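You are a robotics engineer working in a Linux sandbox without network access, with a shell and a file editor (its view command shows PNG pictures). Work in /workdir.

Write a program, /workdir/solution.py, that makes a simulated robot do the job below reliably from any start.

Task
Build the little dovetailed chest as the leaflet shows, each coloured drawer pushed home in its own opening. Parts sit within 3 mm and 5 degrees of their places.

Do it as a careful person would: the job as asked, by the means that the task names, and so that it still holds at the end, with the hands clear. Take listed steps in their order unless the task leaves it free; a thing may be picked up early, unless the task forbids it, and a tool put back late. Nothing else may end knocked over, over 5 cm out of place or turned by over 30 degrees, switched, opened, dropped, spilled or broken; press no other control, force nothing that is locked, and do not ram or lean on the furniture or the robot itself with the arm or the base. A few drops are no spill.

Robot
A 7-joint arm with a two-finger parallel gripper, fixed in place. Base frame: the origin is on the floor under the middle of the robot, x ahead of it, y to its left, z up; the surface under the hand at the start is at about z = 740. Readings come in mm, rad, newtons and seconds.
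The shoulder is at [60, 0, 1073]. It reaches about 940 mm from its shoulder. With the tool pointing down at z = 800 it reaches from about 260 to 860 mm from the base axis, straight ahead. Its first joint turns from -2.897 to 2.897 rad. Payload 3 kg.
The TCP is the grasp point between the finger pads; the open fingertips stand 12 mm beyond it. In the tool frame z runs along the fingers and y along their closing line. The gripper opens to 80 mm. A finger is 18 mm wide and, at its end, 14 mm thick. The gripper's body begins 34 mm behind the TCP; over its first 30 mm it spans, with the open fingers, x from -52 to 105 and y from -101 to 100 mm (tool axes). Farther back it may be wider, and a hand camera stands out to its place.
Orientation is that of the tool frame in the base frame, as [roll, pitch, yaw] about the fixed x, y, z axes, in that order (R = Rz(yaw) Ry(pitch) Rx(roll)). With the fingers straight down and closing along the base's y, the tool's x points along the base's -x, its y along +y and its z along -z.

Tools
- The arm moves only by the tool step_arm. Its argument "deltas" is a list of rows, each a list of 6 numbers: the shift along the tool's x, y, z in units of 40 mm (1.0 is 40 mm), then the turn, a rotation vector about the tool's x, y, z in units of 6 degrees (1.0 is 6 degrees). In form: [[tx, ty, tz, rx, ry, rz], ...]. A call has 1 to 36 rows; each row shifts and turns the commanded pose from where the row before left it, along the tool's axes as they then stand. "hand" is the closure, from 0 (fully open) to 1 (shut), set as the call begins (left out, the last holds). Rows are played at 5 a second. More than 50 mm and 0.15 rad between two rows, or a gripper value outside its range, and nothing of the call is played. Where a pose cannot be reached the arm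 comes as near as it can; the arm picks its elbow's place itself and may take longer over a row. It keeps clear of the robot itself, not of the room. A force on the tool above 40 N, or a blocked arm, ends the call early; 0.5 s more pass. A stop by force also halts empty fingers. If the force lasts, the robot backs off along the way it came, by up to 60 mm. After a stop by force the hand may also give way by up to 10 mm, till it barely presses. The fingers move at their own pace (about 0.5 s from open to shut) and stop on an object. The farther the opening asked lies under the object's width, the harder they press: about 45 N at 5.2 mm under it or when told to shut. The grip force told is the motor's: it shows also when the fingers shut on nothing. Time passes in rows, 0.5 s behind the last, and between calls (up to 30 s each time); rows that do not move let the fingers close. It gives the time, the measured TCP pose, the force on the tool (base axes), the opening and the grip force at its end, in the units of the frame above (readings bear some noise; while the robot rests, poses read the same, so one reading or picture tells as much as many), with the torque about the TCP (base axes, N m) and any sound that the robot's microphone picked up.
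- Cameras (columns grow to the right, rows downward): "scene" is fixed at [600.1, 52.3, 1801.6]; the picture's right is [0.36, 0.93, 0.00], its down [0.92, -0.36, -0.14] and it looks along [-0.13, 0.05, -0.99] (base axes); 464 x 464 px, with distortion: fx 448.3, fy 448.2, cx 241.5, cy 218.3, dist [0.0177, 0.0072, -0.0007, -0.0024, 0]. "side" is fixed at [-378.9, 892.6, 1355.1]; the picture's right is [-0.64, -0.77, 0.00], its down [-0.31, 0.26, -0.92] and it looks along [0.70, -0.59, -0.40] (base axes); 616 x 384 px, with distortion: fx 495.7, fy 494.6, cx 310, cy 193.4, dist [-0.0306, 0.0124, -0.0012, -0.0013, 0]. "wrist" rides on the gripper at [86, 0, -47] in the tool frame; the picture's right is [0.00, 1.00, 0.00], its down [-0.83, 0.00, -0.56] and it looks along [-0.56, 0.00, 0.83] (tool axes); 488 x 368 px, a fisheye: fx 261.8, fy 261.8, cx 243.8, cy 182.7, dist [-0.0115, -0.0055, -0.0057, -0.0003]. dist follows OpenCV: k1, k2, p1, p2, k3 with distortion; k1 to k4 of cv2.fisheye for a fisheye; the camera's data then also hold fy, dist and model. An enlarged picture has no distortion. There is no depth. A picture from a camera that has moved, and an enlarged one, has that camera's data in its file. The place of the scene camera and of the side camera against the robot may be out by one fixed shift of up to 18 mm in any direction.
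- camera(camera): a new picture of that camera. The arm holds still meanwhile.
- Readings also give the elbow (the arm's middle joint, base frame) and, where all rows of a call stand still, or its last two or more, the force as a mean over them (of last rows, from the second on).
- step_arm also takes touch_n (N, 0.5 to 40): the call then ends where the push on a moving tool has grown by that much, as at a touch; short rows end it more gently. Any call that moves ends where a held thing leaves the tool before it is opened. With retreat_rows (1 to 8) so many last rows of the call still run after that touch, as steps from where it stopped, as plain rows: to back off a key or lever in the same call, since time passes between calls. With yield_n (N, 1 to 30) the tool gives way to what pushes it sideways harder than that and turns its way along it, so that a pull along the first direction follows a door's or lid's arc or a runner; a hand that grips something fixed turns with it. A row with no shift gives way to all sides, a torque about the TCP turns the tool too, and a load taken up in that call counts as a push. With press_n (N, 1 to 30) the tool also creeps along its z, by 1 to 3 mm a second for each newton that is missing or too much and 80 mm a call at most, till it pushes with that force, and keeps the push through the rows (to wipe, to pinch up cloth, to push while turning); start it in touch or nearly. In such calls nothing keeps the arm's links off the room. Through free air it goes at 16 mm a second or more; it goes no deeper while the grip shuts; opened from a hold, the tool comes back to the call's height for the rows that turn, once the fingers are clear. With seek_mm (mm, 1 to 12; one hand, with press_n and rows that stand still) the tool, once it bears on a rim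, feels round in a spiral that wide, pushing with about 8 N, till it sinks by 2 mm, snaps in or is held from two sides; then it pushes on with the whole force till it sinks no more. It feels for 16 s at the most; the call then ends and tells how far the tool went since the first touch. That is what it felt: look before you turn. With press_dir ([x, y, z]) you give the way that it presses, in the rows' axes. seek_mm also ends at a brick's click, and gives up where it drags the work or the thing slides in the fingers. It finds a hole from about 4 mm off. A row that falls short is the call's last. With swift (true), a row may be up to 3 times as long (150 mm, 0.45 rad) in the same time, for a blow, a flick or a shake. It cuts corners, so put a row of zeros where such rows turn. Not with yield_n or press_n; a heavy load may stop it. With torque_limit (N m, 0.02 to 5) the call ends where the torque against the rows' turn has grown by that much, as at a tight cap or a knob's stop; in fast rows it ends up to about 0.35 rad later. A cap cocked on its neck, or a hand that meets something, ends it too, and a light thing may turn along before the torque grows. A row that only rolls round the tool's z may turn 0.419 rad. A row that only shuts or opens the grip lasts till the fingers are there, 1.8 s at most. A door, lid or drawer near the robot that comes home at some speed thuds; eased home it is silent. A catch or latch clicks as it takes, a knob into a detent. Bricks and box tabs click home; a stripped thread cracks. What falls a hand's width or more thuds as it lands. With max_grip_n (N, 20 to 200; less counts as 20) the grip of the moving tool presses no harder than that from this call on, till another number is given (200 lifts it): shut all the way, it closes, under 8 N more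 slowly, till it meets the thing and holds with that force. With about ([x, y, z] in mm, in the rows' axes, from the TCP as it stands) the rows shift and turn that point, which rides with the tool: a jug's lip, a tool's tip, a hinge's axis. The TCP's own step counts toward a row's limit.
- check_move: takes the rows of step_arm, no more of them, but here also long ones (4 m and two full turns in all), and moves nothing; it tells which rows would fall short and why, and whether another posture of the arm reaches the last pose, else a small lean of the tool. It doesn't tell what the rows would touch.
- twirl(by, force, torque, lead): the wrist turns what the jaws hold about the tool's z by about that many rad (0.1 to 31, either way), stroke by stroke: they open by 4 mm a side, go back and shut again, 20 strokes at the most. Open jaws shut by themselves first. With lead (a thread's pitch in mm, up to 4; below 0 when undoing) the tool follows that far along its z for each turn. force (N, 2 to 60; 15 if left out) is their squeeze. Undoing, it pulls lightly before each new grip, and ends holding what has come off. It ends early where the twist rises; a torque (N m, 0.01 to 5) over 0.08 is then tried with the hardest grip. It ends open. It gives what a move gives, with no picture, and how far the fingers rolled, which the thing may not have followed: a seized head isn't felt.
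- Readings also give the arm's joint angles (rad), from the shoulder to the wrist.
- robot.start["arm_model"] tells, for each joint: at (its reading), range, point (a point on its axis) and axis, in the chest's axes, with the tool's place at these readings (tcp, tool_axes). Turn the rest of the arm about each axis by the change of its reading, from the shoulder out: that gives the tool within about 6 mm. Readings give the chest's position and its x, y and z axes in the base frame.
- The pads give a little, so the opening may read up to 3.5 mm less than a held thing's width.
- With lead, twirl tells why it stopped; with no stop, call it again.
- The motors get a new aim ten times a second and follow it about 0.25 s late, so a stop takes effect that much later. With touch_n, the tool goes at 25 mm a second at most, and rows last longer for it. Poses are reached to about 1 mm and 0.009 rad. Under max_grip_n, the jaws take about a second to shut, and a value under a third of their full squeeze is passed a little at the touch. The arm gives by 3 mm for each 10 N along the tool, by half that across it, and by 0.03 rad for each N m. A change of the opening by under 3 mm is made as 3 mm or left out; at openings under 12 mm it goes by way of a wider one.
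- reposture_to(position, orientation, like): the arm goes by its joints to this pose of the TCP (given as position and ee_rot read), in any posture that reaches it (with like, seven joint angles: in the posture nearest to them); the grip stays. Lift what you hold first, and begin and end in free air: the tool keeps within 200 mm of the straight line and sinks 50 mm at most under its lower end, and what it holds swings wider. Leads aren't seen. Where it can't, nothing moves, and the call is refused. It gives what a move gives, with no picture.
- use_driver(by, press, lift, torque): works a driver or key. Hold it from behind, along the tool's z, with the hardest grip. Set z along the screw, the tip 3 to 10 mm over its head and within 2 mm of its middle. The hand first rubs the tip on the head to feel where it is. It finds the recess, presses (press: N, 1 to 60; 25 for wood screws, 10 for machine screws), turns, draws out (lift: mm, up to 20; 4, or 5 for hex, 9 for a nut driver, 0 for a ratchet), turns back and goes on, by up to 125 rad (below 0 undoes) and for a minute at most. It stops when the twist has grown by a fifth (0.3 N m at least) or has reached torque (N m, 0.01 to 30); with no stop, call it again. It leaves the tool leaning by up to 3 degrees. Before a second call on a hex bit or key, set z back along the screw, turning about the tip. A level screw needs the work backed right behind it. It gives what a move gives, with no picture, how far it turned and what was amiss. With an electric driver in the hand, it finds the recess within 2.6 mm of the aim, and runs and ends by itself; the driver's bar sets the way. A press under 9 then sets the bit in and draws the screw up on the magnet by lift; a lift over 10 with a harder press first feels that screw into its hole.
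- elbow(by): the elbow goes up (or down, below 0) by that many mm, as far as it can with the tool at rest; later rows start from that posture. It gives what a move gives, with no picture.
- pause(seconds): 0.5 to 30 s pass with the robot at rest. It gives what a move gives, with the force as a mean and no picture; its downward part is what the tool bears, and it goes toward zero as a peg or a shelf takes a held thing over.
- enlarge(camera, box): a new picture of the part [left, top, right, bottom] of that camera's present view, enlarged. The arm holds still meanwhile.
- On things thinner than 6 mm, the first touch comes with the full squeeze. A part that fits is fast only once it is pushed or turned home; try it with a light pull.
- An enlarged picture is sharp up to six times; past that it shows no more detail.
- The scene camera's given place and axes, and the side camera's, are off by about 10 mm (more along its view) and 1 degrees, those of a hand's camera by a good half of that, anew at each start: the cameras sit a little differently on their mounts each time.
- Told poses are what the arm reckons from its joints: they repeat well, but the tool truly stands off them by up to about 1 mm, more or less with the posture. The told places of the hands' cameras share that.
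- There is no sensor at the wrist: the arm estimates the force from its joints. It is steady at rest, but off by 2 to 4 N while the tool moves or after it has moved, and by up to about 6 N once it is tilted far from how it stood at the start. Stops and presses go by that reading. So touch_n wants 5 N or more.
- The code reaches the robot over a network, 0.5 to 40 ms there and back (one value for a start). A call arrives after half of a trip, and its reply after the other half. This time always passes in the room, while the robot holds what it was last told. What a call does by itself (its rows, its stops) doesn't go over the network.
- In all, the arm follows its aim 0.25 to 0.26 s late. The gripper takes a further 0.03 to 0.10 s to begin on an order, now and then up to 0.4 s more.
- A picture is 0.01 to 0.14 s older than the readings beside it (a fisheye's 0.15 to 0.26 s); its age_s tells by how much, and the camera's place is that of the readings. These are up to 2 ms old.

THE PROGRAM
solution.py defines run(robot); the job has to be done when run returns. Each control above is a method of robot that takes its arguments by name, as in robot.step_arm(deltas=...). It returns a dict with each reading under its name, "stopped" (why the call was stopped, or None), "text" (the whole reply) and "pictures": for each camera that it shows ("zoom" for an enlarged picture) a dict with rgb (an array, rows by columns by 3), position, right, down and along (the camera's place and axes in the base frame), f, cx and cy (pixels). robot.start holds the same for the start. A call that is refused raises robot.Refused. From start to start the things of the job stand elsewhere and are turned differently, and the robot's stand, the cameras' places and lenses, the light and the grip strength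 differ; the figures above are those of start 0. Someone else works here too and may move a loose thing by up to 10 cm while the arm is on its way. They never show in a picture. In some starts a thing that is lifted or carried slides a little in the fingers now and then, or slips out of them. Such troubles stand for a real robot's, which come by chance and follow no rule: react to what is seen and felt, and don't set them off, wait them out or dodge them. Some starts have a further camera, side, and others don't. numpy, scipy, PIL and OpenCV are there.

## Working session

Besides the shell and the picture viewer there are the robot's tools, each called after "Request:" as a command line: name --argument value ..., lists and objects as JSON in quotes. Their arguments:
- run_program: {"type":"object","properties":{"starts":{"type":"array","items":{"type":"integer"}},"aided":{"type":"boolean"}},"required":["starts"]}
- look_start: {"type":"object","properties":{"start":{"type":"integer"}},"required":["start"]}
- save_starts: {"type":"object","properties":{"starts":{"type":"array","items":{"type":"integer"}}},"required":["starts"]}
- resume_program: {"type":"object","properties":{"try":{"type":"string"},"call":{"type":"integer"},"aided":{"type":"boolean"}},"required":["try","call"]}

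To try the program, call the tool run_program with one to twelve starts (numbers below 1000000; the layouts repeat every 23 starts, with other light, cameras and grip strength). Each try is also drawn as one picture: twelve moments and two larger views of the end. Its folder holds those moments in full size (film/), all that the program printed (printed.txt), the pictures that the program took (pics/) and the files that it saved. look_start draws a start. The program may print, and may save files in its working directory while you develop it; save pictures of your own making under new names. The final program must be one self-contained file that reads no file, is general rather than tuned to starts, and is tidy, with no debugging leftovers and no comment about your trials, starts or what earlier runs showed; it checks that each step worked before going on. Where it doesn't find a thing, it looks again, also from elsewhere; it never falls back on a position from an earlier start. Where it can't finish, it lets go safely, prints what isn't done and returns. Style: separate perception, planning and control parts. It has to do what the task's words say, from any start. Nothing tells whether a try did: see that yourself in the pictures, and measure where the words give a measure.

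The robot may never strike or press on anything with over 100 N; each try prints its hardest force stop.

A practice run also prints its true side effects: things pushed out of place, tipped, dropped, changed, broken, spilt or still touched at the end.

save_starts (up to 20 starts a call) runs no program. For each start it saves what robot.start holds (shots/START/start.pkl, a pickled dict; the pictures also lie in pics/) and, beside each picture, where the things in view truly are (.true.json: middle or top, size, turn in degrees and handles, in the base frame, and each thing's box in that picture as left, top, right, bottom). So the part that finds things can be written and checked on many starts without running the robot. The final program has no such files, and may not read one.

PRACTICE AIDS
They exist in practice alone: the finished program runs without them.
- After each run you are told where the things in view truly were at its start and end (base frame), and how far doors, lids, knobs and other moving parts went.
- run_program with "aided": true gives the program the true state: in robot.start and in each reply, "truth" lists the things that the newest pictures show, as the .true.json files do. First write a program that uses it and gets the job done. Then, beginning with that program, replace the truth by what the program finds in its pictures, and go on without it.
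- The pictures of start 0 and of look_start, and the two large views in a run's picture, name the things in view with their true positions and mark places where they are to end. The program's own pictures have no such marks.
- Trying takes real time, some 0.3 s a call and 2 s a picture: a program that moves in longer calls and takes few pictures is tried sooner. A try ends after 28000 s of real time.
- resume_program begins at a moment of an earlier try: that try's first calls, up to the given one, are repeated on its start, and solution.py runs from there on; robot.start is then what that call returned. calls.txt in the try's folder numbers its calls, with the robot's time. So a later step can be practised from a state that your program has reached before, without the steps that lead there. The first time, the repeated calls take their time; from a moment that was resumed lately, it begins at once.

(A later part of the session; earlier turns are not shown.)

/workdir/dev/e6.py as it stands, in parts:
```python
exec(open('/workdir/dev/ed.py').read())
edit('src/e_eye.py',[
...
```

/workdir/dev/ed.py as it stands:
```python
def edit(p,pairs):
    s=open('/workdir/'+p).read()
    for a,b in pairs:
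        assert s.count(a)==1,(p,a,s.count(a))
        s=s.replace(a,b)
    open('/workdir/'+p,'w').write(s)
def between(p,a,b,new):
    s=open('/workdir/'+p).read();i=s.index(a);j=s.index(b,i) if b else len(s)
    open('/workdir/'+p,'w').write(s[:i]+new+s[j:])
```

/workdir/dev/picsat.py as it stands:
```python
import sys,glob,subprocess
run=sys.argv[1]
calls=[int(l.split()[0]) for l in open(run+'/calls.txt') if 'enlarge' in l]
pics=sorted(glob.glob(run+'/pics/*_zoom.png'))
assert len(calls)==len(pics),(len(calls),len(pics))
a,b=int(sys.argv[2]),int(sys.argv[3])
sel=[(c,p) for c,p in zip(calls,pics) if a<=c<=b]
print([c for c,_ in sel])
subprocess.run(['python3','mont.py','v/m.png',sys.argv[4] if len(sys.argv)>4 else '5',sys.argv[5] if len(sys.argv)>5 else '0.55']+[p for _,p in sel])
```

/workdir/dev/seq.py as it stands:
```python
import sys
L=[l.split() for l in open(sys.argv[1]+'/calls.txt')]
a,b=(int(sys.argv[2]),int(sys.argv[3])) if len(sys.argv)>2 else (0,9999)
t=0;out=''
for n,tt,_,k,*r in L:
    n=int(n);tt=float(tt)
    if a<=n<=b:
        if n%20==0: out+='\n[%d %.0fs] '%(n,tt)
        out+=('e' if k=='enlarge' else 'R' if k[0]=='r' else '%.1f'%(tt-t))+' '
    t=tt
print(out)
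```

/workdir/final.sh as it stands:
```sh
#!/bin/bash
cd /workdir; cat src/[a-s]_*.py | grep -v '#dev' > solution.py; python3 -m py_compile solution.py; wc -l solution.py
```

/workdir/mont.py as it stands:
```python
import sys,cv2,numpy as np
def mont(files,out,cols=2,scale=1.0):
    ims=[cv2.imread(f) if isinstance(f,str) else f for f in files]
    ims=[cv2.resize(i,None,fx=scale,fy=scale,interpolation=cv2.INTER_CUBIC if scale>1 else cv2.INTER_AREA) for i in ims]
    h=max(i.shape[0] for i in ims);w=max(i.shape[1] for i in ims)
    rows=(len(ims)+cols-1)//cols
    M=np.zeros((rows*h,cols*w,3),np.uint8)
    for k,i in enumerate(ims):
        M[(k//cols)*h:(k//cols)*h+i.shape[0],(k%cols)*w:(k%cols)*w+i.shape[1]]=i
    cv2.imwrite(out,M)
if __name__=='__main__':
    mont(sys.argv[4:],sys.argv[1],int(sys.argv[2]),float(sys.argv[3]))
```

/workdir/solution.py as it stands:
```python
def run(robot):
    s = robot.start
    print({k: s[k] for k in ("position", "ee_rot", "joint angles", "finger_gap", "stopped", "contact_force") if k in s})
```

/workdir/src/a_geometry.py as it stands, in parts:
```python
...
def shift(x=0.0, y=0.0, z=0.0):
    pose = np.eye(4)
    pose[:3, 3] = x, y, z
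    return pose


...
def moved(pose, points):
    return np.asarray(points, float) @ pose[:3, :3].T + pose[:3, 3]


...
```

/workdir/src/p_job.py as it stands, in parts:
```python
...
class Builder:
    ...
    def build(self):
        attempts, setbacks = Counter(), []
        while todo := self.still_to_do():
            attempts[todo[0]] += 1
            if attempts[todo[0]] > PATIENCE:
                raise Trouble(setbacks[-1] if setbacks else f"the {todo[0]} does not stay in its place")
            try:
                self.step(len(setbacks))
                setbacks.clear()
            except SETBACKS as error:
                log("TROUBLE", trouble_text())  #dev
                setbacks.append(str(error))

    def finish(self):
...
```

Request:
resume_program --try "064_start90010" --call 2

```text
start 90010: the program ran to its end; ended at 4 s after 0 calls; force stops 0; side effects: none; picture: runs/071_start90010/film.png
truly, at the start (base frame, mm): chest base middle [371.0, 499.0, 753.0], turned -119.0 degrees; chest side middle [168.0, 830.0, 803.0], turned 127.0 degrees; chest side middle [206.0, 779.0, 803.0], turned -53.0 degrees; chest back panel middle [123.0, 736.0, 791.0], turned -53.0 degrees; chest divider middle [125.0, 587.0, 772.0], turned -53.0 degrees; chest shelf middle [22.0, 721.0, 772.0], turned -100.0 degrees; chest top middle [290.0, 719.0, 768.0], turned 52.0 degrees; red brad drawer middle [609.0, 320.0, 769.0], turned -45.0 degrees; yellow brad drawer middle [429.0, 285.0, 769.0], turned -132.0 degrees; blue brad drawer middle [555.0, 209.0, 769.0], turned 146.0 degrees; green brad drawer middle [560.0, 419.0, 769.0], turned -109.0 degrees
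truly, at the end (base frame, mm): chest base middle [371.0, 499.0, 753.0], turned -119.0 degrees; chest side middle [168.0, 830.0, 803.0], turned 127.0 degrees; chest side middle [206.0, 779.0, 803.0], turned -53.0 degrees; chest back panel middle [123.0, 736.0, 791.0], turned -53.0 degrees; chest divider middle [125.0, 587.0, 772.0], turned -53.0 degrees; chest shelf middle [22.0, 721.0, 772.0], turned -100.0 degrees; chest top middle [290.0, 719.0, 768.0], turned 52.0 degrees; red brad drawer middle [609.0, 320.0, 769.0], turned -45.0 degrees; yellow brad drawer middle [429.0, 285.0, 769.0], turned -132.0 degrees; blue brad drawer middle [555.0, 209.0, 769.0], turned 146.0 degrees; green brad drawer middle [560.0, 419.0, 769.0], turned -109.0 degrees; carcase board middle [152.0, 701.0, 751.0], turned -53.0 degrees
{'position': [102.2, 473.9, 1099.9], 'ee_rot': [-3.14, -0.002, 2.85], 'joint angles': [0.757, -0.305, 0.67, 2.251, 0.208, 1.143, 1.607], 'finger_gap': 80.0, 'stopped': None, 'contact_force': [-1.3, 0.6, 1.0]}
```

```bash
cd /workdir && python3 dev/picsat.py runs/064_start90010 76 200 8 0.33
```

```text
[77, 78, 81, 88, 90, 92, 96, 102, 103, 107, 108, 113, 114, 116, 117, 120, 121, 123, 126, 132, 133, 137, 138, 147, 148, 150, 151, 153, 154, 156, 157, 160, 161, 163, 166, 172, 173, 177, 178, 183, 184, 186, 187, 190, 191, 193, 196, 200]
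```

View /workdir/v/m.png

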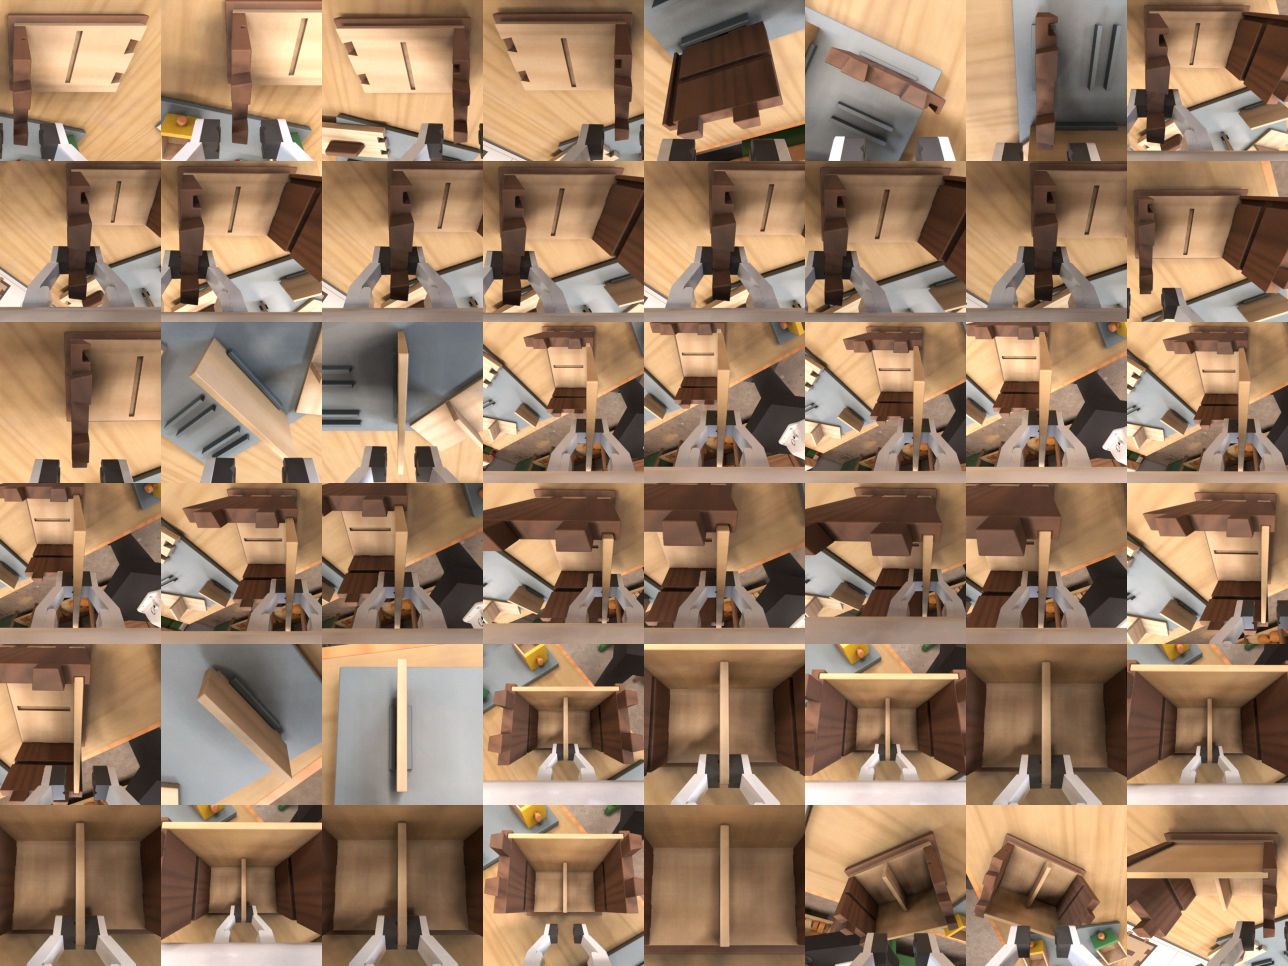

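Request:
resume_program --try "064_start90010" --call 85

```text
start 90010: the program ran to its end; ended at 208 s after 0 calls; force stops 1, the hardest at 40 N; side effects: chest side b is still touched; picture: runs/072_start90010/film.png
truly, at the start (base frame, mm): chest base middle [371.0, 499.0, 753.0], turned -119.0 degrees; chest side middle [168.0, 830.0, 803.0], turned 127.0 degrees; chest side middle [206.0, 779.0, 803.0], turned -53.0 degrees; chest back panel middle [123.0, 736.0, 791.0], turned -53.0 degrees; chest divider middle [125.0, 587.0, 772.0], turned -53.0 degrees; chest shelf middle [22.0, 721.0, 772.0], turned -100.0 degrees; chest top middle [290.0, 719.0, 768.0], turned 52.0 degrees; red brad drawer middle [609.0, 320.0, 769.0], turned -45.0 degrees; yellow brad drawer middle [429.0, 285.0, 769.0], turned -132.0 degrees; blue brad drawer middle [555.0, 209.0, 769.0], turned 146.0 degrees; green brad drawer middle [560.0, 419.0, 769.0], turned -109.0 degrees
truly, at the end (base frame, mm): chest base middle [312.0, 465.0, 753.0], turned -171.0 degrees; chest side middle [168.0, 830.0, 803.0], turned 127.0 degrees; chest side middle [247.0, 456.0, 808.0], turned -171.0 degrees; chest back panel middle [123.0, 736.0, 791.0], turned -53.0 degrees; chest divider middle [125.0, 587.0, 772.0], turned -53.0 degrees; chest shelf middle [22.0, 721.0, 772.0], turned -100.0 degrees; chest top middle [290.0, 719.0, 768.0], turned 52.0 degrees; red brad drawer middle [609.0, 320.0, 769.0], turned -45.0 degrees; yellow brad drawer middle [429.0, 285.0, 769.0], turned -132.0 degrees; blue brad drawer middle [555.0, 209.0, 769.0], turned 146.0 degrees; green brad drawer middle [560.0, 419.0, 769.0], turned -109.0 degrees; carcase board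 middle [152.0, 701.0, 751.0], turned -53.0 degrees; drawer board middle [525.0, 311.0, 745.0], turned -45.0 degrees; chest leaflet middle [517.0, 819.0, 873.0], turned -44.0 degrees
{'position': [247.2, 457.8, 833.3], 'ee_rot': [-3.141, 0.004, -1.414], 'joint angles': [1.319, 0.29, -0.126, 2.417, 0.089, 0.436, -0.609], 'finger_gap': 12.1, 'stopped': 'stopped in row 19: the force on the tool passed its limit at 40 N (the readings are from after the stop); the commanded pose is now the measured one', 'contact_force': [-1.0, -0.9, 1.2]}
```

```bash
cd /workdir && cat > /tmp/e.py <<'E'
exec(open('dev/ed.py').read())
import glob
g=lambda p: glob.glob('src/'+p+'*.py')[0]
edit(g('p_'),[
('''                setbacks.append(str(error))
''','''                print(f"Setback with the {todo[0]}: {error}.")
                setbacks.append(str(error))
'''),
])
E
python3 /tmp/e.py; ./final.sh; python3 dev/unused.py; tail -62 solution.py; mkdir -p bak/src_2300; cp src/*.py bak/src_2300/; cp solution.py bak/final_3.py
```

```text
3008 solution.py
unused def run
unused local set_loose {'self'}
unused name lit
unused name TOOL_SPREAD
undefined set()
long []
                self.scout.face_chest()
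        else:
            self.scout.face_chest()
        fitter.settle(body)
        self.done.add(body.name)
        if body.name in REVIEWED_AFTER or not self.still_to_do():
            self.review()

    def review(self):
        """Look the chest over; what has left it or come out of it is to be done again."""
        self.scout.check_chest()
        self.done &= {"base", *(part.name for part in self.world.chest[1:] if is_home(part))}

    def step(self, failures):
        """Do the next step of the leaflet, after so many failures in a row.

        As the base lies ready, the first step is only to find everything.
        """
        if not self.done:
            self.scout.survey()
            self.done.add("base")
            return
        if failures:
            self.handler.empty_hand()
            if failures > 1:
                self.mover.untangle()
            self.review()
        self.fit_next()

    def build(self):
        attempts, setbacks = Counter(), []
        while todo := self.still_to_do():
            attempts[todo[0]] += 1
            if attempts[todo[0]] > PATIENCE:
                raise Trouble(setbacks[-1] if setbacks else f"the {todo[0]} does not stay in its place")
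            try:
                self.step(len(setbacks))
                setbacks.clear()
            except SETBACKS as error:
                print(f"Setback with the {todo[0]}: {error}.")
                setbacks.append(str(error))

    def finish(self):
        """End with empty, open fingers, high over the bench."""
        with suppress(*SETBACKS):
            self.handler.empty_hand()
        with suppress(Trouble):
            if self.arm.held_width:
                self.handler.release_here()
        with suppress(Trouble):
            self.mover.rise(250)


def run(robot):
    builder = Builder(robot)
    try:
        builder.build()
        print("The chest is built and its drawers are home.")
    except SETBACKS as trouble:
        print(f"Gave up: {trouble}. Not done: {', '.join(builder.still_to_do()) or 'the last check'}.")
    finally:
        builder.finish()
```

Request:
run_program --starts '[90013,90014,90015,90016,90017,90018,90019,90020,90021,90022,90023,90032]'

```text
start 90013: the program ran to its end; ended at 892 s after 541 calls; force stops 0; side effects: none; picture: runs/073_start90013/film.png
truly, at the start (base frame, mm): chest base middle [568.0, 257.0, 753.0], turned 17.0 degrees; chest side middle [588.0, 605.0, 803.0], turned 72.0 degrees; chest side middle [568.0, 544.0, 803.0], turned -108.0 degrees; chest back panel middle [486.0, 587.0, 791.0], turned -108.0 degrees; chest divider middle [364.0, 501.0, 772.0], turned -108.0 degrees; chest shelf middle [409.0, 682.0, 772.0], turned -44.0 degrees; chest top middle [509.0, 460.0, 768.0], turned -18.0 degrees; red brad drawer middle [527.0, -26.0, 769.0], turned -86.0 degrees; yellow brad drawer middle [364.0, 108.0, 769.0], turned 163.0 degrees; blue brad drawer middle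 [318.0, -52.0, 767.0], turned 167.0 degrees; green brad drawer middle [552.0, 93.0, 769.0], turned -74.0 degrees; carcase board middle [473.0, 544.0, 751.0], turned -108.0 degrees
truly, at the end (base frame, mm): chest base middle [571.0, 256.0, 753.0], turned -118.0 degrees; chest side middle [602.0, 314.0, 806.0], turned 62.0 degrees; chest side middle [540.0, 198.0, 806.0], turned -118.0 degrees; chest back panel middle [606.0, 237.0, 806.0], turned 62.0 degrees; chest divider middle [567.0, 258.0, 782.0], turned 62.0 degrees; chest shelf middle [567.0, 258.0, 824.0], turned 62.0 degrees; chest top middle [571.0, 256.0, 863.0], turned 62.0 degrees; red brad drawer middle [576.0, 289.0, 784.0], turned -118.0 degrees; yellow brad drawer middle [546.0, 233.0, 784.0], turned -118.0 degrees; blue brad drawer middle [576.0, 289.0, 827.0], turned -118.0 degrees; green brad drawer middle [546.0, 234.0, 827.0], turned -118.0 degrees; chest leaflet middle [804.0, 323.0, 873.0], turned -87.0 degrees; drawer board middle [458.0, 21.0, 745.0], turned -86.0 degrees; carcase board middle [474.0, 544.0, 751.0], turned -108.0 degrees
The chest is built and its drawers are home.

start 90014: the program ran to its end; ended at 780 s after 472 calls; force stops 0; side effects: none; picture: runs/073_start90014/film.png
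truly, at the start (base frame, mm): chest base middle [485.0, 222.0, 753.0], turned -170.0 degrees; chest side middle [546.0, 580.0, 803.0], turned 103.0 degrees; chest side middle [561.0, 518.0, 803.0], turned -77.0 degrees; chest back panel middle [468.0, 512.0, 791.0], turned -77.0 degrees; chest divider middle [408.0, 375.0, 772.0], turned -77.0 degrees; chest shelf middle [382.0, 492.0, 772.0], turned -77.0 degrees; chest top middle [553.0, 415.0, 768.0], turned 13.0 degrees; red brad drawer middle [571.0, -181.0, 769.0], turned 163.0 degrees; yellow brad drawer middle [438.0, 22.0, 769.0], turned 3.0 degrees; blue brad drawer middle [383.0, -123.0, 769.0], turned -162.0 degrees; green brad drawer middle [601.0, -51.0, 769.0], turned 151.0 degrees; drawer board middle [461.0, -88.0, 745.0], turned -106.0 degrees; chest leaflet middle [808.0, 210.0, 873.0], turned -98.0 degrees; carcase board middle [480.0, 468.0, 751.0], turned -77.0 degrees
truly, at the end (base frame, mm): chest base middle [480.0, 189.0, 753.0], turned 116.0 degrees; chest side middle [508.0, 129.0, 806.0], turned -64.0 degrees; chest side middle [451.0, 248.0, 806.0], turned 116.0 degrees; chest back panel middle [444.0, 171.0, 806.0], turned -64.0 degrees; chest divider middle [484.0, 191.0, 782.0], turned -64.0 degrees; chest shelf middle [484.0, 190.0, 824.0], turned -64.0 degrees; chest top middle [479.0, 189.0, 863.0], turned 116.0 degrees; red brad drawer middle [504.0, 166.0, 784.0], turned 116.0 degrees; yellow brad drawer middle [476.0, 222.0, 784.0], turned 116.0 degrees; blue brad drawer middle [504.0, 165.0, 827.0], turned 116.0 degrees; green brad drawer middle [476.0, 222.0, 827.0], turned 116.0 degrees; chest leaflet middle [808.0, 210.0, 873.0], turned -98.0 degrees; carcase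 board middle [480.0, 468.0, 751.0], turned -77.0 degrees; drawer board middle [461.0, -88.0, 745.0], turned -106.0 degrees
The chest is built and its drawers are home.

start 90015: the program ran to its end; ended at 756 s after 476 calls; force stops 0; side effects: none; picture: runs/073_start90015/film.png
truly, at the start (base frame, mm): chest base middle [710.0, 96.0, 753.0], turned 51.0 degrees; chest side middle [710.0, 491.0, 803.0], turned 90.0 degrees; chest side middle [710.0, 427.0, 803.0], turned -90.0 degrees; chest back panel middle [618.0, 442.0, 791.0], turned -90.0 degrees; chest divider middle [530.0, 322.0, 772.0], turned -90.0 degrees; chest shelf middle [517.0, 535.0, 771.0], turned 37.0 degrees; chest top middle [743.0, 299.0, 768.0], turned 56.0 degrees; red brad drawer middle [722.0, -230.0, 769.0], turned 15.0 degrees; yellow brad drawer middle [472.0, -12.0, 765.0], turned -130.0 degrees; blue brad drawer middle [493.0, -237.0, 769.0], turned 119.0 degrees; green brad drawer middle [618.0, -173.0, 769.0], turned -139.0 degrees; carcase board middle [620.0, 397.0, 751.0], turned -90.0 degrees
truly, at the end (base frame, mm): chest base middle [711.0, 95.0, 753.0], turned 7.0 degrees; chest side middle [645.0, 87.0, 806.0], turned -173.0 degrees; chest side middle [777.0, 103.0, 806.0], turned 7.0 degrees; chest back panel middle [707.0, 134.0, 806.0], turned -173.0 degrees; chest divider middle [711.0, 90.0, 782.0], turned -173.0 degrees; chest shelf middle [711.0, 90.0, 824.0], turned 7.0 degrees; chest top middle [711.0, 95.0, 864.0], turned 7.0 degrees; red brad drawer middle [680.0, 80.0, 784.0], turned 7.0 degrees; yellow brad drawer middle [744.0, 87.0, 784.0], turned 7.0 degrees; blue brad drawer middle [680.0, 79.0, 827.0],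 turned 7.0 degrees; green brad drawer middle [743.0, 87.0, 827.0], turned 7.0 degrees; chest leaflet middle [956.0, 87.0, 873.0], turned -88.0 degrees; drawer board middle [620.0, -133.0, 745.0], turned -90.0 degrees
The chest is built and its drawers are home.

start 90016: the program ran to its end; ended at 983 s after 565 calls; force stops 0; side effects: none; picture: runs/073_start90016/film.png
truly, at the start (base frame, mm): chest base middle [565.0, 307.0, 753.0], turned 53.0 degrees; chest side middle [555.0, 644.0, 803.0], turned 88.0 degrees; chest side middle [553.0, 580.0, 803.0], turned -92.0 degrees; chest back panel middle [461.0, 598.0, 791.0], turned -92.0 degrees; chest divider middle [370.0, 481.0, 772.0], turned -92.0 degrees; chest shelf middle [365.0, 645.0, 772.0], turned -20.0 degrees; chest top middle [520.0, 483.0, 768.0], turned -2.0 degrees; red brad drawer middle [558.0, 9.0, 769.0], turned -159.0 degrees; yellow brad drawer middle [447.0, 38.0, 769.0], turned -161.0 degrees; blue brad drawer middle [406.0, -86.0, 769.0], turned 113.0 degrees; green brad drawer middle [576.0, 140.0, 766.0], turned -106.0 degrees; carcase board middle [462.0, 553.0, 751.0], turned -92.0 degrees; chest leaflet middle [800.0, 318.0, 873.0], turned -94.0 degrees; drawer board middle [453.0, 16.0, 745.0], turned -88.0 degrees
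truly, at the end (base frame, mm): chest base middle [510.0, 281.0, 753.0], turned 140.0 degrees; chest side middle [560.0, 238.0, 806.0], turned -40.0 degrees; chest side middle [459.0, 324.0, 806.0], turned 140.0 degrees; chest back panel middle [484.0, 251.0, 806.0], turned -40.0 degrees; chest divider middle [513.0, 285.0, 782.0], turned -40.0 degrees; chest shelf middle [512.0, 285.0, 824.0], turned -40.0 degrees; chest top middle [510.0, 281.0, 864.0], turned -40.0 degrees; red brad drawer middle [541.0, 270.0, 784.0], turned 140.0 degrees; yellow brad drawer middle [493.0, 310.0, 784.0], turned 140.0 degrees; blue brad drawer middle [541.0, 270.0, 827.0], turned 140.0 degrees; green brad drawer middle [492.0, 311.0, 827.0], turned 140.0 degrees; chest leaflet middle [800.0, 318.0, 873.0], turned -94.0 degrees; carcase board middle [462.0, 553.0, 751.0], turned -92.0 degrees; drawer board middle [453.0, 16.0, 745.0], turned -88.0 degrees
Setback with the green: the green is not home.
The chest is built and its drawers are home.

start 90017: the program ran to its end; ended at 724 s after 474 calls; force stops 0; side effects: none; picture: runs/073_start90017/film.png
truly, at the start (base frame, mm): chest base middle [428.0, 504.0, 753.0], turned -9.0 degrees; chest side middle [202.0, 789.0, 803.0], turned 119.0 degrees; chest side middle [234.0, 733.0, 803.0], turned -61.0 degrees; chest back panel middle [146.0, 701.0, 791.0], turned -61.0 degrees; chest divider middle [128.0, 553.0, 772.0], turned -61.0 degrees; chest shelf middle [40.0, 699.0, 772.0], turned 84.0 degrees; chest top middle [284.0, 644.0, 768.0], turned 25.0 degrees; red brad drawer middle [616.0, 283.0, 769.0], turned -45.0 degrees; yellow brad drawer middle [398.0, 261.0, 769.0], turned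 -28.0 degrees; blue brad drawer middle [536.0, 108.0, 767.0], turned -146.0 degrees; green brad drawer middle [504.0, 314.0, 769.0], turned 69.0 degrees; carcase board middle [170.0, 663.0, 751.0], turned -61.0 degrees; drawer board middle [532.0, 274.0, 745.0], turned -45.0 degrees; chest leaflet middle [588.0, 728.0, 873.0], turned -44.0 degrees
truly, at the end (base frame, mm): chest base middle [429.0, 532.0, 753.0], turned 50.0 degrees; chest side middle [386.0, 481.0, 806.0], turned -130.0 degrees; chest side middle [471.0, 583.0, 806.0], turned 50.0 degrees; chest back panel middle [399.0, 558.0, 806.0], turned -130.0 degrees; chest divider middle [432.0, 529.0, 782.0], turned -130.0 degrees; chest shelf middle [432.0, 529.0, 824.0], turned 50.0 degrees; chest top middle [429.0, 532.0, 864.0], turned 50.0 degrees; red brad drawer middle [417.0, 500.0, 784.0], turned 50.0 degrees; yellow brad drawer middle [458.0, 549.0, 784.0], turned 50.0 degrees; blue brad drawer middle [417.0, 501.0, 827.0], turned 50.0 degrees; green brad drawer middle [458.0, 550.0, 827.0], turned 50.0 degrees; chest leaflet middle [588.0, 728.0, 873.0], turned -44.0 degrees; drawer board middle [532.0, 274.0, 745.0], turned -45.0 degrees; carcase board middle [170.0, 663.0, 751.0], turned -61.0 degrees
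The chest is built and its drawers are home.

start 90018: the program ran to its end; ended at 762 s after 482 calls; force stops 0; side effects: none; picture: runs/073_start90018/film.png
truly, at the start (base frame, mm): chest base middle [576.0, 62.0, 753.0], turned 174.0 degrees; chest side middle [544.0, 453.0, 803.0], turned 99.0 degrees; chest side middle [554.0, 390.0, 803.0], turned -81.0 degrees; chest back panel middle [461.0, 391.0, 791.0], turned -81.0 degrees; chest divider middle [392.0, 259.0, 772.0], turned -81.0 degrees; chest shelf middle [347.0, 469.0, 770.0], turned 8.0 degrees; chest top middle [589.0, 262.0, 768.0], turned -67.0 degrees; red brad drawer middle [603.0, -290.0, 769.0], turned -179.0 degrees; yellow brad drawer middle [329.0, -258.0, 768.0], turned 122.0 degrees; blue brad drawer middle [490.0, -244.0, 769.0], turned -63.0 degrees; green brad drawer middle [544.0, -145.0, 769.0], turned -93.0 degrees; carcase board middle [469.0, 347.0, 751.0], turned -81.0 degrees; chest leaflet middle [832.0, 81.0, 873.0], turned -86.0 degrees; drawer board middle [475.0, -193.0, 745.0], turned -93.0 degrees
truly, at the end (base frame, mm): chest base middle [543.0, 65.0, 753.0], turned 39.0 degrees; chest side middle [491.0, 23.0, 806.0], turned -141.0 degrees; chest side middle [594.0, 107.0, 806.0], turned 39.0 degrees; chest back panel middle [518.0, 96.0, 806.0], turned -141.0 degrees; chest divider middle [546.0, 60.0, 782.0], turned -141.0 degrees; chest shelf middle [546.0, 61.0, 824.0], turned -141.0 degrees; chest top middle [543.0, 65.0, 863.0], turned -141.0 degrees; red brad drawer middle [525.0, 36.0, 784.0], turned 39.0 degrees; yellow brad drawer middle [574.0, 76.0, 784.0], turned 39.0 degrees; blue brad drawer middle [526.0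, 36.0, 827.0], turned 39.0 degrees; green brad drawer middle [575.0, 76.0, 827.0], turned 39.0 degrees; chest leaflet middle [832.0, 81.0, 873.0], turned -86.0 degrees; drawer board middle [475.0, -193.0, 745.0], turned -93.0 degrees; carcase board middle [469.0, 347.0, 751.0], turned -81.0 degrees
The chest is built and its drawers are home.

start 90019: the program ran to its end; ended at 767 s after 458 calls; force stops 0; side effects: none; picture: runs/073_start90019/film.png
truly, at the start (base frame, mm): chest base middle [484.0, 292.0, 753.0], turned 163.0 degrees; chest side middle [551.0, 666.0, 803.0], turned 101.0 degrees; chest side middle [563.0, 603.0, 803.0], turned -79.0 degrees; chest back panel middle [470.0, 600.0, 791.0], turned -79.0 degrees; chest divider middle [407.0, 465.0, 772.0], turned -79.0 degrees; chest shelf middle [379.0, 560.0, 772.0], turned 63.0 degrees; chest top middle [589.0, 460.0, 768.0], turned -160.0 degrees; red brad drawer middle [607.0, -55.0, 769.0], turned 60.0 degrees; yellow brad drawer middle [326.0, 135.0, 766.0], turned -121.0 degrees; blue brad drawer middle [450.0, -35.0, 769.0], turned -63.0 degrees; green brad drawer middle [581.0, 116.0, 769.0], turned -160.0 degrees
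truly, at the end (base frame, mm): chest base middle [482.0, 291.0, 753.0], turned 133.0 degrees; chest side middle [527.0, 243.0, 806.0], turned -47.0 degrees; chest side middle [436.0, 339.0, 806.0], turned 134.0 degrees; chest back panel middle [453.0, 263.0, 806.0], turned -47.0 degrees; chest divider middle [486.0, 294.0, 782.0], turned -47.0 degrees; chest shelf middle [485.0, 294.0, 824.0], turned 133.0 degrees; chest top middle [482.0, 291.0, 863.0], turned -46.0 degrees; red brad drawer middle [512.0, 276.0, 784.0], turned 133.0 degrees; yellow brad drawer middle [469.0, 321.0, 784.0], turned 133.0 degrees; blue brad drawer middle [512.0, 276.0, 827.0], turned 133.0 degrees; green brad drawer middle [469.0, 321.0, 827.0], turned 133.0 degrees; carcase board middle [481.0, 556.0, 751.0], turned -79.0 degrees; chest leaflet middle [826.0, 249.0, 873.0], turned -94.0 degrees; drawer board middle [477.0, 31.0, 745.0], turned -89.0 degrees
The chest is built and its drawers are home.

start 90020: the program ran to its end; ended at 784 s after 471 calls; force stops 0; side effects: none; picture: runs/073_start90020/film.png
truly, at the start (base frame, mm): chest base middle [326.0, 575.0, 753.0], turned -141.0 degrees; chest side middle [59.0, 829.0, 803.0], turned 147.0 degrees; chest side middle [113.0, 794.0, 803.0], turned -33.0 degrees; chest back panel middle [50.0, 725.0, 791.0], turned -33.0 degrees; chest divider middle [102.0, 586.0, 772.0], turned -33.0 degrees; chest shelf middle [-21.0, 659.0, 772.0], turned -174.0 degrees; chest top middle [206.0, 708.0, 768.0], turned 139.0 degrees; red brad drawer middle [568.0, 418.0, 769.0], turned 136.0 degrees; yellow brad drawer middle [296.0, 299.0, 765.0], turned 48.0 degrees; blue brad drawer middle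 [465.0, 324.0, 769.0], turned 148.0 degrees; green brad drawer middle [441.0, 440.0, 769.0], turned 163.0 degrees; carcase board middle [89.0, 702.0, 751.0], turned -33.0 degrees
truly, at the end (base frame, mm): chest base middle [262.0, 481.0, 753.0], turned 130.0 degrees; chest side middle [304.0, 430.0, 806.0], turned -50.0 degrees; chest side middle [219.0, 531.0, 806.0], turned 130.0 degrees; chest back panel middle [231.0, 455.0, 806.0], turned -50.0 degrees; chest divider middle [266.0, 484.0, 782.0], turned -50.0 degrees; chest shelf middle [265.0, 484.0, 824.0], turned -50.0 degrees; chest top middle [262.0, 481.0, 864.0], turned 130.0 degrees; red brad drawer middle [291.0, 464.0, 784.0], turned 130.0 degrees; yellow brad drawer middle [250.0, 512.0, 784.0], turned 130.0 degrees; blue brad drawer middle [291.0, 464.0, 827.0], turned 130.0 degrees; green brad drawer middle [250.0, 512.0, 827.0], turned 130.0 degrees; carcase board middle [89.0, 702.0, 751.0], turned -33.0 degrees; chest leaflet middle [497.0, 793.0, 873.0], turned -45.0 degrees; drawer board middle [472.0, 337.0, 745.0], turned -44.0 degrees
The chest is built and its drawers are home.

start 90021: the program ran to its end; ended at 736 s after 445 calls; force stops 0; side effects: none; picture: runs/073_start90021/film.png
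truly, at the start (base frame, mm): chest base middle [302.0, 538.0, 753.0], turned 73.0 degrees; chest side middle [14.0, 822.0, 803.0], turned 143.0 degrees; chest side middle [65.0, 784.0, 803.0], turned -37.0 degrees; chest back panel middle [-3.0, 719.0, 791.0], turned -37.0 degrees; chest divider middle [40.0, 577.0, 772.0], turned -37.0 degrees; chest shelf middle [-79.0, 638.0, 772.0], turned 152.0 degrees; chest top middle [189.0, 740.0, 768.0], turned 57.0 degrees; red brad drawer middle [601.0, 309.0, 765.0], turned -45.0 degrees; yellow brad drawer middle [346.0, 319.0, 769.0], turned 43.0 degrees; blue brad drawer middle [419.0, 239.0, 769.0], turned -48.0 degrees; green brad drawer middle [454.0, 421.0, 769.0], turned 6.0 degrees; drawer board middle [433.0, 322.0, 745.0], turned -48.0 degrees
truly, at the end (base frame, mm): chest base middle [244.0, 509.0, 753.0], turned 102.0 degrees; chest side middle [257.0, 445.0, 806.0], turned -78.0 degrees; chest side middle [230.0, 575.0, 806.0], turned 102.0 degrees; chest back panel middle [205.0, 503.0, 806.0], turned -78.0 degrees; chest divider middle [249.0, 511.0, 782.0], turned -78.0 degrees; chest shelf middle [249.0, 511.0, 824.0], turned 101.0 degrees; chest top middle [244.0, 509.0, 863.0], turned 102.0 degrees; red brad drawer middle [261.0, 482.0, 784.0], turned 102.0 degrees; yellow brad drawer middle [248.0, 544.0, 784.0], turned 102.0 degrees; blue brad drawer middle [262.0, 481.0, 827.0], turned 101.0 degrees; green brad drawer middle [249.0, 543.0, 827.0], turned 102.0 degrees; chest leaflet middle [448.0, 781.0, 873.0], turned -49.0 degrees; drawer board middle [433.0, 322.0, 745.0], turned -48.0 degrees; carcase board middle [34.0, 694.0, 751.0], turned -37.0 degrees
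The chest is built and its drawers are home.

start 90022: the program ran to its end; ended at 828 s after 496 calls; force stops 0; side effects: none; picture: runs/073_start90022/film.png
truly, at the start (base frame, mm): chest base middle [590.0, 64.0, 753.0], turned 150.0 degrees; chest side middle [592.0, 469.0, 803.0], turned 76.0 degrees; chest side middle [576.0, 407.0, 803.0], turned -104.0 degrees; chest back panel middle [491.0, 444.0, 791.0], turned -104.0 degrees; chest divider middle [376.0, 349.0, 772.0], turned -104.0 degrees; chest shelf middle [386.0, 478.0, 772.0], turned 25.0 degrees; chest top middle [564.0, 293.0, 768.0], turned -90.0 degrees; red brad drawer middle [617.0, -244.0, 769.0], turned 167.0 degrees; yellow brad drawer middle [449.0, -117.0, 769.0], turned 22.0 degrees; blue brad drawer middle [463.0, -297.0, 766.0], turned -112.0 degrees; green brad drawer middle [601.0, -120.0, 769.0], turned -175.0 degrees; carcase board middle [482.0, 400.0, 751.0], turned -104.0 degrees
truly, at the end (base frame, mm): chest base middle [497.0, 66.0, 753.0], turned 91.0 degrees; chest side middle [498.0, -1.0, 806.0], turned -89.0 degrees; chest side middle [496.0, 132.0, 806.0], turned 91.0 degrees; chest back panel middle [458.0, 65.0, 806.0], turned -89.0 degrees; chest divider middle [502.0, 66.0, 782.0], turned -89.0 degrees; chest shelf middle [502.0, 65.0, 824.0], turned 91.0 degrees; chest top middle [497.0, 65.0, 864.0], turned -89.0 degrees; red brad drawer middle [509.0, 35.0, 784.0], turned 91.0 degrees; yellow brad drawer middle [508.0, 97.0, 784.0], turned 91.0 degrees; blue brad drawer middle [509.0, 34.0, 827.0], turned 91.0 degrees; green brad drawer middle [508.0, 96.0, 827.0], turned 91.0 degrees; chest leaflet middle [827.0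, 134.0, 873.0], turned -88.0 degrees; drawer board middle [499.0, -184.0, 745.0], turned -100.0 degrees; carcase board middle [482.0, 400.0, 751.0], turned -104.0 degrees
Setback with the shelf: the part has slipped out of the fingers.
The chest is built and its drawers are home.

start 90023: the program ran to its end; ended at 848 s after 485 calls; force stops 0; side effects: none; picture: runs/073_start90023/film.png
truly, at the start (base frame, mm): chest base middle [524.0, 181.0, 753.0], turned -25.0 degrees; chest side middle [608.0, 521.0, 803.0], turned 84.0 degrees; chest side middle [601.0, 457.0, 803.0], turned -96.0 degrees; chest back panel middle [511.0, 482.0, 791.0], turned -96.0 degrees; chest divider middle [412.0, 371.0, 772.0], turned -96.0 degrees; chest shelf middle [424.0, 579.0, 771.0], turned -40.0 degrees; chest top middle [562.0, 363.0, 768.0], turned -6.0 degrees; red brad drawer middle [635.0, -110.0, 769.0], turned -101.0 degrees; yellow brad drawer middle [391.0, 13.0, 769.0], turned -173.0 degrees; blue brad drawer middle [393.0, -103.0, 769.0], turned -45.0 degrees; green brad drawer middle [630.0, 3.0, 769.0], turned 50.0 degrees; drawer board middle [505.0, -51.0, 745.0], turned -89.0 degrees
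truly, at the end (base frame, mm): chest base middle [495.0, 151.0, 753.0], turned 94.0 degrees; chest side middle [499.0, 86.0, 806.0], turned -86.0 degrees; chest side middle [489.0, 217.0, 806.0], turned 94.0 degrees; chest back panel middle [455.0, 149.0, 806.0], turned -86.0 degrees; chest divider middle [499.0, 152.0, 782.0], turned -86.0 degrees; chest shelf middle [499.0, 151.0, 824.0], turned -86.0 degrees; chest top middle [494.0, 152.0, 863.0], turned -86.0 degrees; red brad drawer middle [508.0, 121.0, 784.0], turned 94.0 degrees; yellow brad drawer middle [503.0, 183.0, 784.0], turned 94.0 degrees; blue brad drawer middle [508.0, 121.0, 827.0], turned 94.0 degrees; green brad drawer middle [503.0, 184.0, 827.0], turned 94.0 degrees; drawer board middle [505.0, -51.0, 745.0], turned -89.0 degrees; chest leaflet middle [869.0, 197.0, 873.0], turned -93.0 degrees; carcase board middle [509.0, 437.0, 751.0], turned -96.0 degrees
Setback with the top: the part has slipped out of the fingers.
The chest is built and its drawers are home.

start 90032: the program ran to its end; ended at 767 s after 493 calls; force stops 0; side effects: none; picture: runs/073_start90032/film.png
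truly, at the start (base frame, mm): chest base middle [590.0, -219.0, 753.0], turned -27.0 degrees; chest side middle [866.0, 52.0, 803.0], turned 40.0 degrees; chest side middle [817.0, 11.0, 803.0], turned -140.0 degrees; chest back panel middle [769.0, 90.0, 791.0], turned -140.0 degrees; chest divider middle [620.0, 79.0, 772.0], turned -140.0 degrees; chest shelf middle [748.0, 219.0, 772.0], turned 24.0 degrees; chest top middle [746.0, -93.0, 768.0], turned 119.0 degrees; red brad drawer middle [367.0, -451.0, 769.0], turned 172.0 degrees; yellow brad drawer middle [264.0, -193.0, 766.0], turned 126.0 degrees; blue brad drawer middle [210.0, -360.0, 766.0], turned 14.0 degrees; green brad drawer middle [428.0, -330.0, 769.0], turned -135.0 degrees; drawer board middle [344.0, -320.0, 745.0], turned -135.0 degrees
truly, at the end (base frame, mm): chest base middle [562.0, -134.0, 753.0], turned 2.0 degrees; chest side middle [496.0, -136.0, 806.0], turned -178.0 degrees; chest side middle [628.0, -131.0, 806.0], turned 2.0 degrees; chest back panel middle [560.0, -94.0, 806.0], turned -178.0 degrees; chest divider middle [562.0, -139.0, 782.0], turned -178.0 degrees; chest shelf middle [562.0, -138.0, 824.0], turned 2.0 degrees; chest top middle [562.0, -134.0, 863.0], turned 2.0 degrees; red brad drawer middle [531.0, -146.0, 784.0], turned 2.0 degrees; yellow brad drawer middle [594.0, -144.0, 784.0], turned 2.0 degrees; blue brad drawer middle [530.0, -146.0, 827.0], turned 2.0 degrees; green brad drawer middle [594.0, -144.0, 827.0], turned 2.0 degrees; chest leaflet middle [796.0, -342.0, 873.0], turned -138.0 degrees; drawer board middle [344.0, -320.0, 745.0], turned -135.0 degrees; carcase board middle [736.0, 60.0, 751.0], turned -140.0 degrees
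The chest is built and its drawers are home.
```

```bash
cd /workdir && cmp solution.py runs/073_start90032/solution.py && echo "solution.py is the one that ran" && grep -c -E "#dev|log\(|show\(|checkpoint|pickle|imwrite|open\(" solution.py; grep -n "print(" solution.py
cat > /tmp/meas.py <<'E'
import numpy as np, solution as S
# x y z yaw of: base, side, side, back, divider, shelf, top, red, yellow, blue, green
D={90013:"571 256 753 -118 602 314 806 62 540 198 806 -118 606 237 806 62 567 258 782 62 567 258 824 62 571 256 863 62 576 289 784 -118 546 233 784 -118 576 289 827 -118 546 234 827 -118",
90014:"480 189 753 116 508 129 806 -64 451 248 806 116 444 171 806 -64 484 191 782 -64 484 190 824 -64 479 189 863 116 504 166 784 116 476 222 784 116 504 165 827 116 476 222 827 116",
90015:"711 95 753 7 645 87 806 -173 777 103 806 7 707 134 806 -173 711 90 782 -173 711 90 824 7 711 95 864 7 680 80 784 7 744 87 784 7 680 79 827 7 743 87 827 7",
90016:"510 281 753 140 560 238 806 -40 459 324 806 140 484 251 806 -40 513 285 782 -40 512 285 824 -40 510 281 864 -40 541 270 784 140 493 310 784 140 541 270 827 140 492 311 827 140",
90017:"429 532 753 50 386 481 806 -130 471 583 806 50 399 558 806 -130 432 529 782 -130 432 529 824 50 429 532 864 50 417 500 784 50 458 549 784 50 417 501 827 50 458 550 827 50",
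90018:"543 65 753 39 491 23 806 -141 594 107 806 39 518 96 806 -141 546 60 782 -141 546 61 824 -141 543 65 863 -141 525 36 784 39 574 76 784 39 526 36 827 39 575 76 827 39",
90019:"482 291 753 133 527 243 806 -47 436 339 806 134 453 263 806 -47 486 294 782 -47 485 294 824 133 482 291 863 -46 512 276 784 133 469 321 784 133 512 276 827 133 469 321 827 133",
90020:"262 481 753 130 304 430 806 -50 219 531 806 130 231 455 806 -50 266 484 782 -50 265 484 824 -50 262 481 864 130 291 464 784 130 250 512 784 130 291 464 827 130 250 512 827 130",
90021:"244 509 753 102 257 445 806 -78 230 575 806 102 205 503 806 -78 249 511 782 -78 249 511 824 101 244 509 863 102 261 482 784 102 248 544 784 102 262 481 827 101 249 543 827 102",
90022:"497 66 753 91 498 -1 806 -89 496 132 806 91 458 65 806 -89 502 66 782 -89 502 65 824 91 497 65 864 -89 509 35 784 91 508 97 784 91 509 34 827 91 508 96 827 91",
90023:"495 151 753 94 499 86 806 -86 489 217 806 94 455 149 806 -86 499 152 782 -86 499 151 824 -86 494 152 863 -86 508 121 784 94 503 183 784 94 508 121 827 94 503 184 827 94",
90032:"562 -134 753 2 496 -136 806 -178 628 -131 806 2 560 -94 806 -178 562 -139 782 -178 562 -138 824 2 562 -134 863 2 531 -146 784 2 594 -144 784 2 530 -146 827 2 594 -144 827 2"}
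N=["side","side","back","divider","shelf","top","red","yellow","blue","green"]
for s,t in D.items():
    a=np.array(t.split(),float).reshape(-1,4);B=S.shift(*a[0,:3])@S.rz(a[0,3]);e=[]
    for n,r in zip(N,a[1:]):
        p=S.moved(S.inv(B),r[:3])
        d=min(np.linalg.norm(p-S.PARTS[k][1][:3,3]) for k in S.PARTS if k.endswith(n))
        per=360 if n in S.DRAWERS else 180
        e.append((d,abs((r[3]-a[0,3]+per/2)%per-per/2),n))
    print(s,"worst %.1f mm (%s), %.0f deg"%(max(e)[0],max(e)[2],max(x[1] for x in e)))
E
PYTHONPATH=. python3 /tmp/meas.py; python3 dev/seq.py runs/073_start90016 480 570; python3 dev/picsat.py runs/073_start90016 500 565 7 0.4
```

```text
solution.py is the one that ran
2
2986:                print(f"Setback with the {todo[0]}: {error}.")
3004:        print("The chest is built and its drawers are home.")
3006:        print(f"Gave up: {trouble}. Not done: {', '.join(builder.still_to_do()) or 'the last check'}.")

[480 821s] 1.4 1.1 4.4 e e 2.5 1.3 1.0 e e 4.7 2.3 e e 6.9 e e 5.3 e e 
[500 854s] 2.9 1.7 e e 1.6 3.9 2.7 1.4 1.1 3.6 e e e 5.8 3.7 1.6 1.3 1.2 3.4 e 
[520 887s] e e 4.9 3.7 1.5 1.4 1.1 3.6 e e e 5.6 3.7 1.6 1.3 1.1 3.5 e e e 
[540 924s] 3.2 1.1 1.2 0.7 1.4 R 4.5 e 8.0 1.1 e 13.1 1.8 e e e 2.7 e 8.0 1.1 
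[560 973s] e 5.9 1.2 1.1 0.7 1.2 
[502, 503, 510, 511, 512, 519, 520, 521, 528, 529, 530, 537, 538, 539, 547, 550, 553, 554, 555, 557, 560]Traceback (most recent call last):
  File "/tmp/meas.py", line 1, in <module>
    import numpy as np, solution as S
  File "/workdir/solution.py", line 12, in <module>
    import cv2
ModuleNotFoundError: No module named 'cv2'
```

View /workdir/v/m.png

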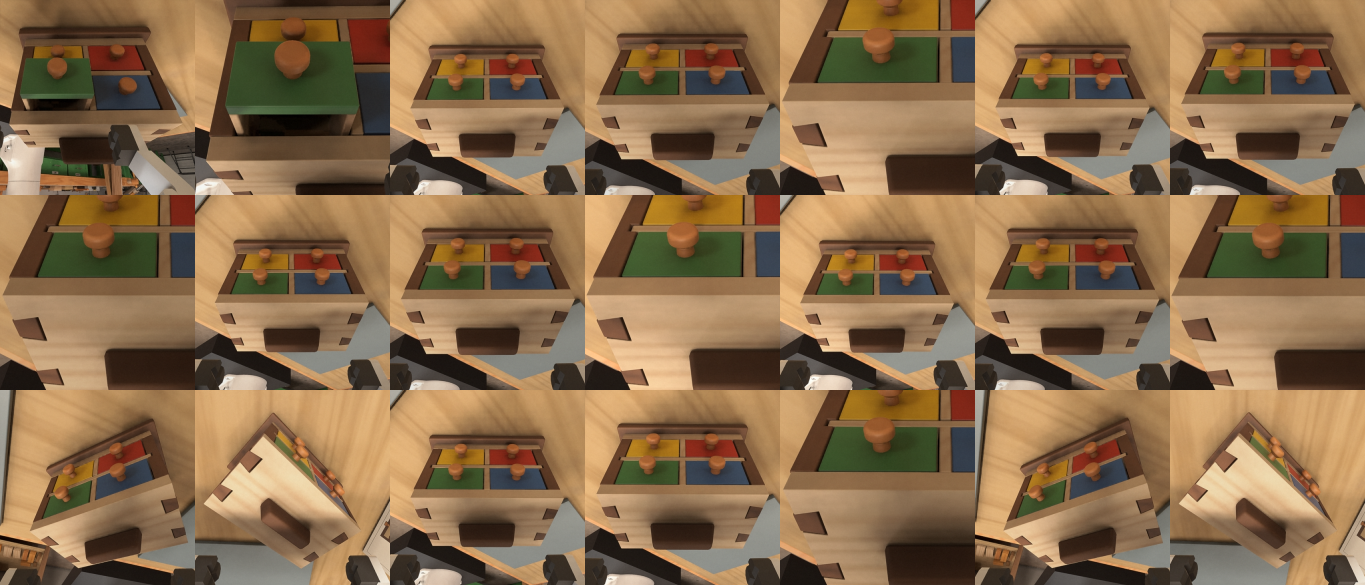

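```bash
cd /workdir && grep -n -E "#dev|log\(|show\(|checkpoint|pickle|imwrite|open\(" solution.py; sed -i '1i import sys; sys.path.insert(0,"/workdir")' /tmp/meas.py && python3 /tmp/meas.py; echo; grep -n -i -E "\b(trial|practice|earlier run|start [0-9]+|truth|aided|todo:|fixme)\b" solution.py; python3 - <<'E'
import cv2,numpy as np,glob
ims=[cv2.resize(cv2.imread(f)[600:1000,120:520],(330,330)) for f in sorted(glob.glob('runs/073_*/film.png'))]
cv2.imwrite('v/ends.png',np.vstack([np.hstack(ims[i:i+4]) for i in (0,4,8)]))
E
```

```text
601:    red, green, blue = np.moveaxis(np.log(image + 8), -1, 0)
712:        cell = 0.25 * 1.3 ** np.round(np.log(distance) / np.log(1.3))
90013 worst 0.7 mm (back), 0 deg
90014 worst 1.4 mm (shelf), 0 deg
90015 worst 1.3 mm (blue), 0 deg
90016 worst 1.6 mm (green), 0 deg
90017 worst 1.3 mm (green), 0 deg
90018 worst 1.1 mm (divider), 0 deg
90019 worst 1.3 mm (back), 1 deg
90020 worst 1.3 mm (back), 0 deg
90021 worst 2.3 mm (back), 1 deg
90022 worst 1.7 mm (green), 0 deg
90023 worst 1.6 mm (green), 0 deg
90032 worst 1.2 mm (blue), 0 deg
```

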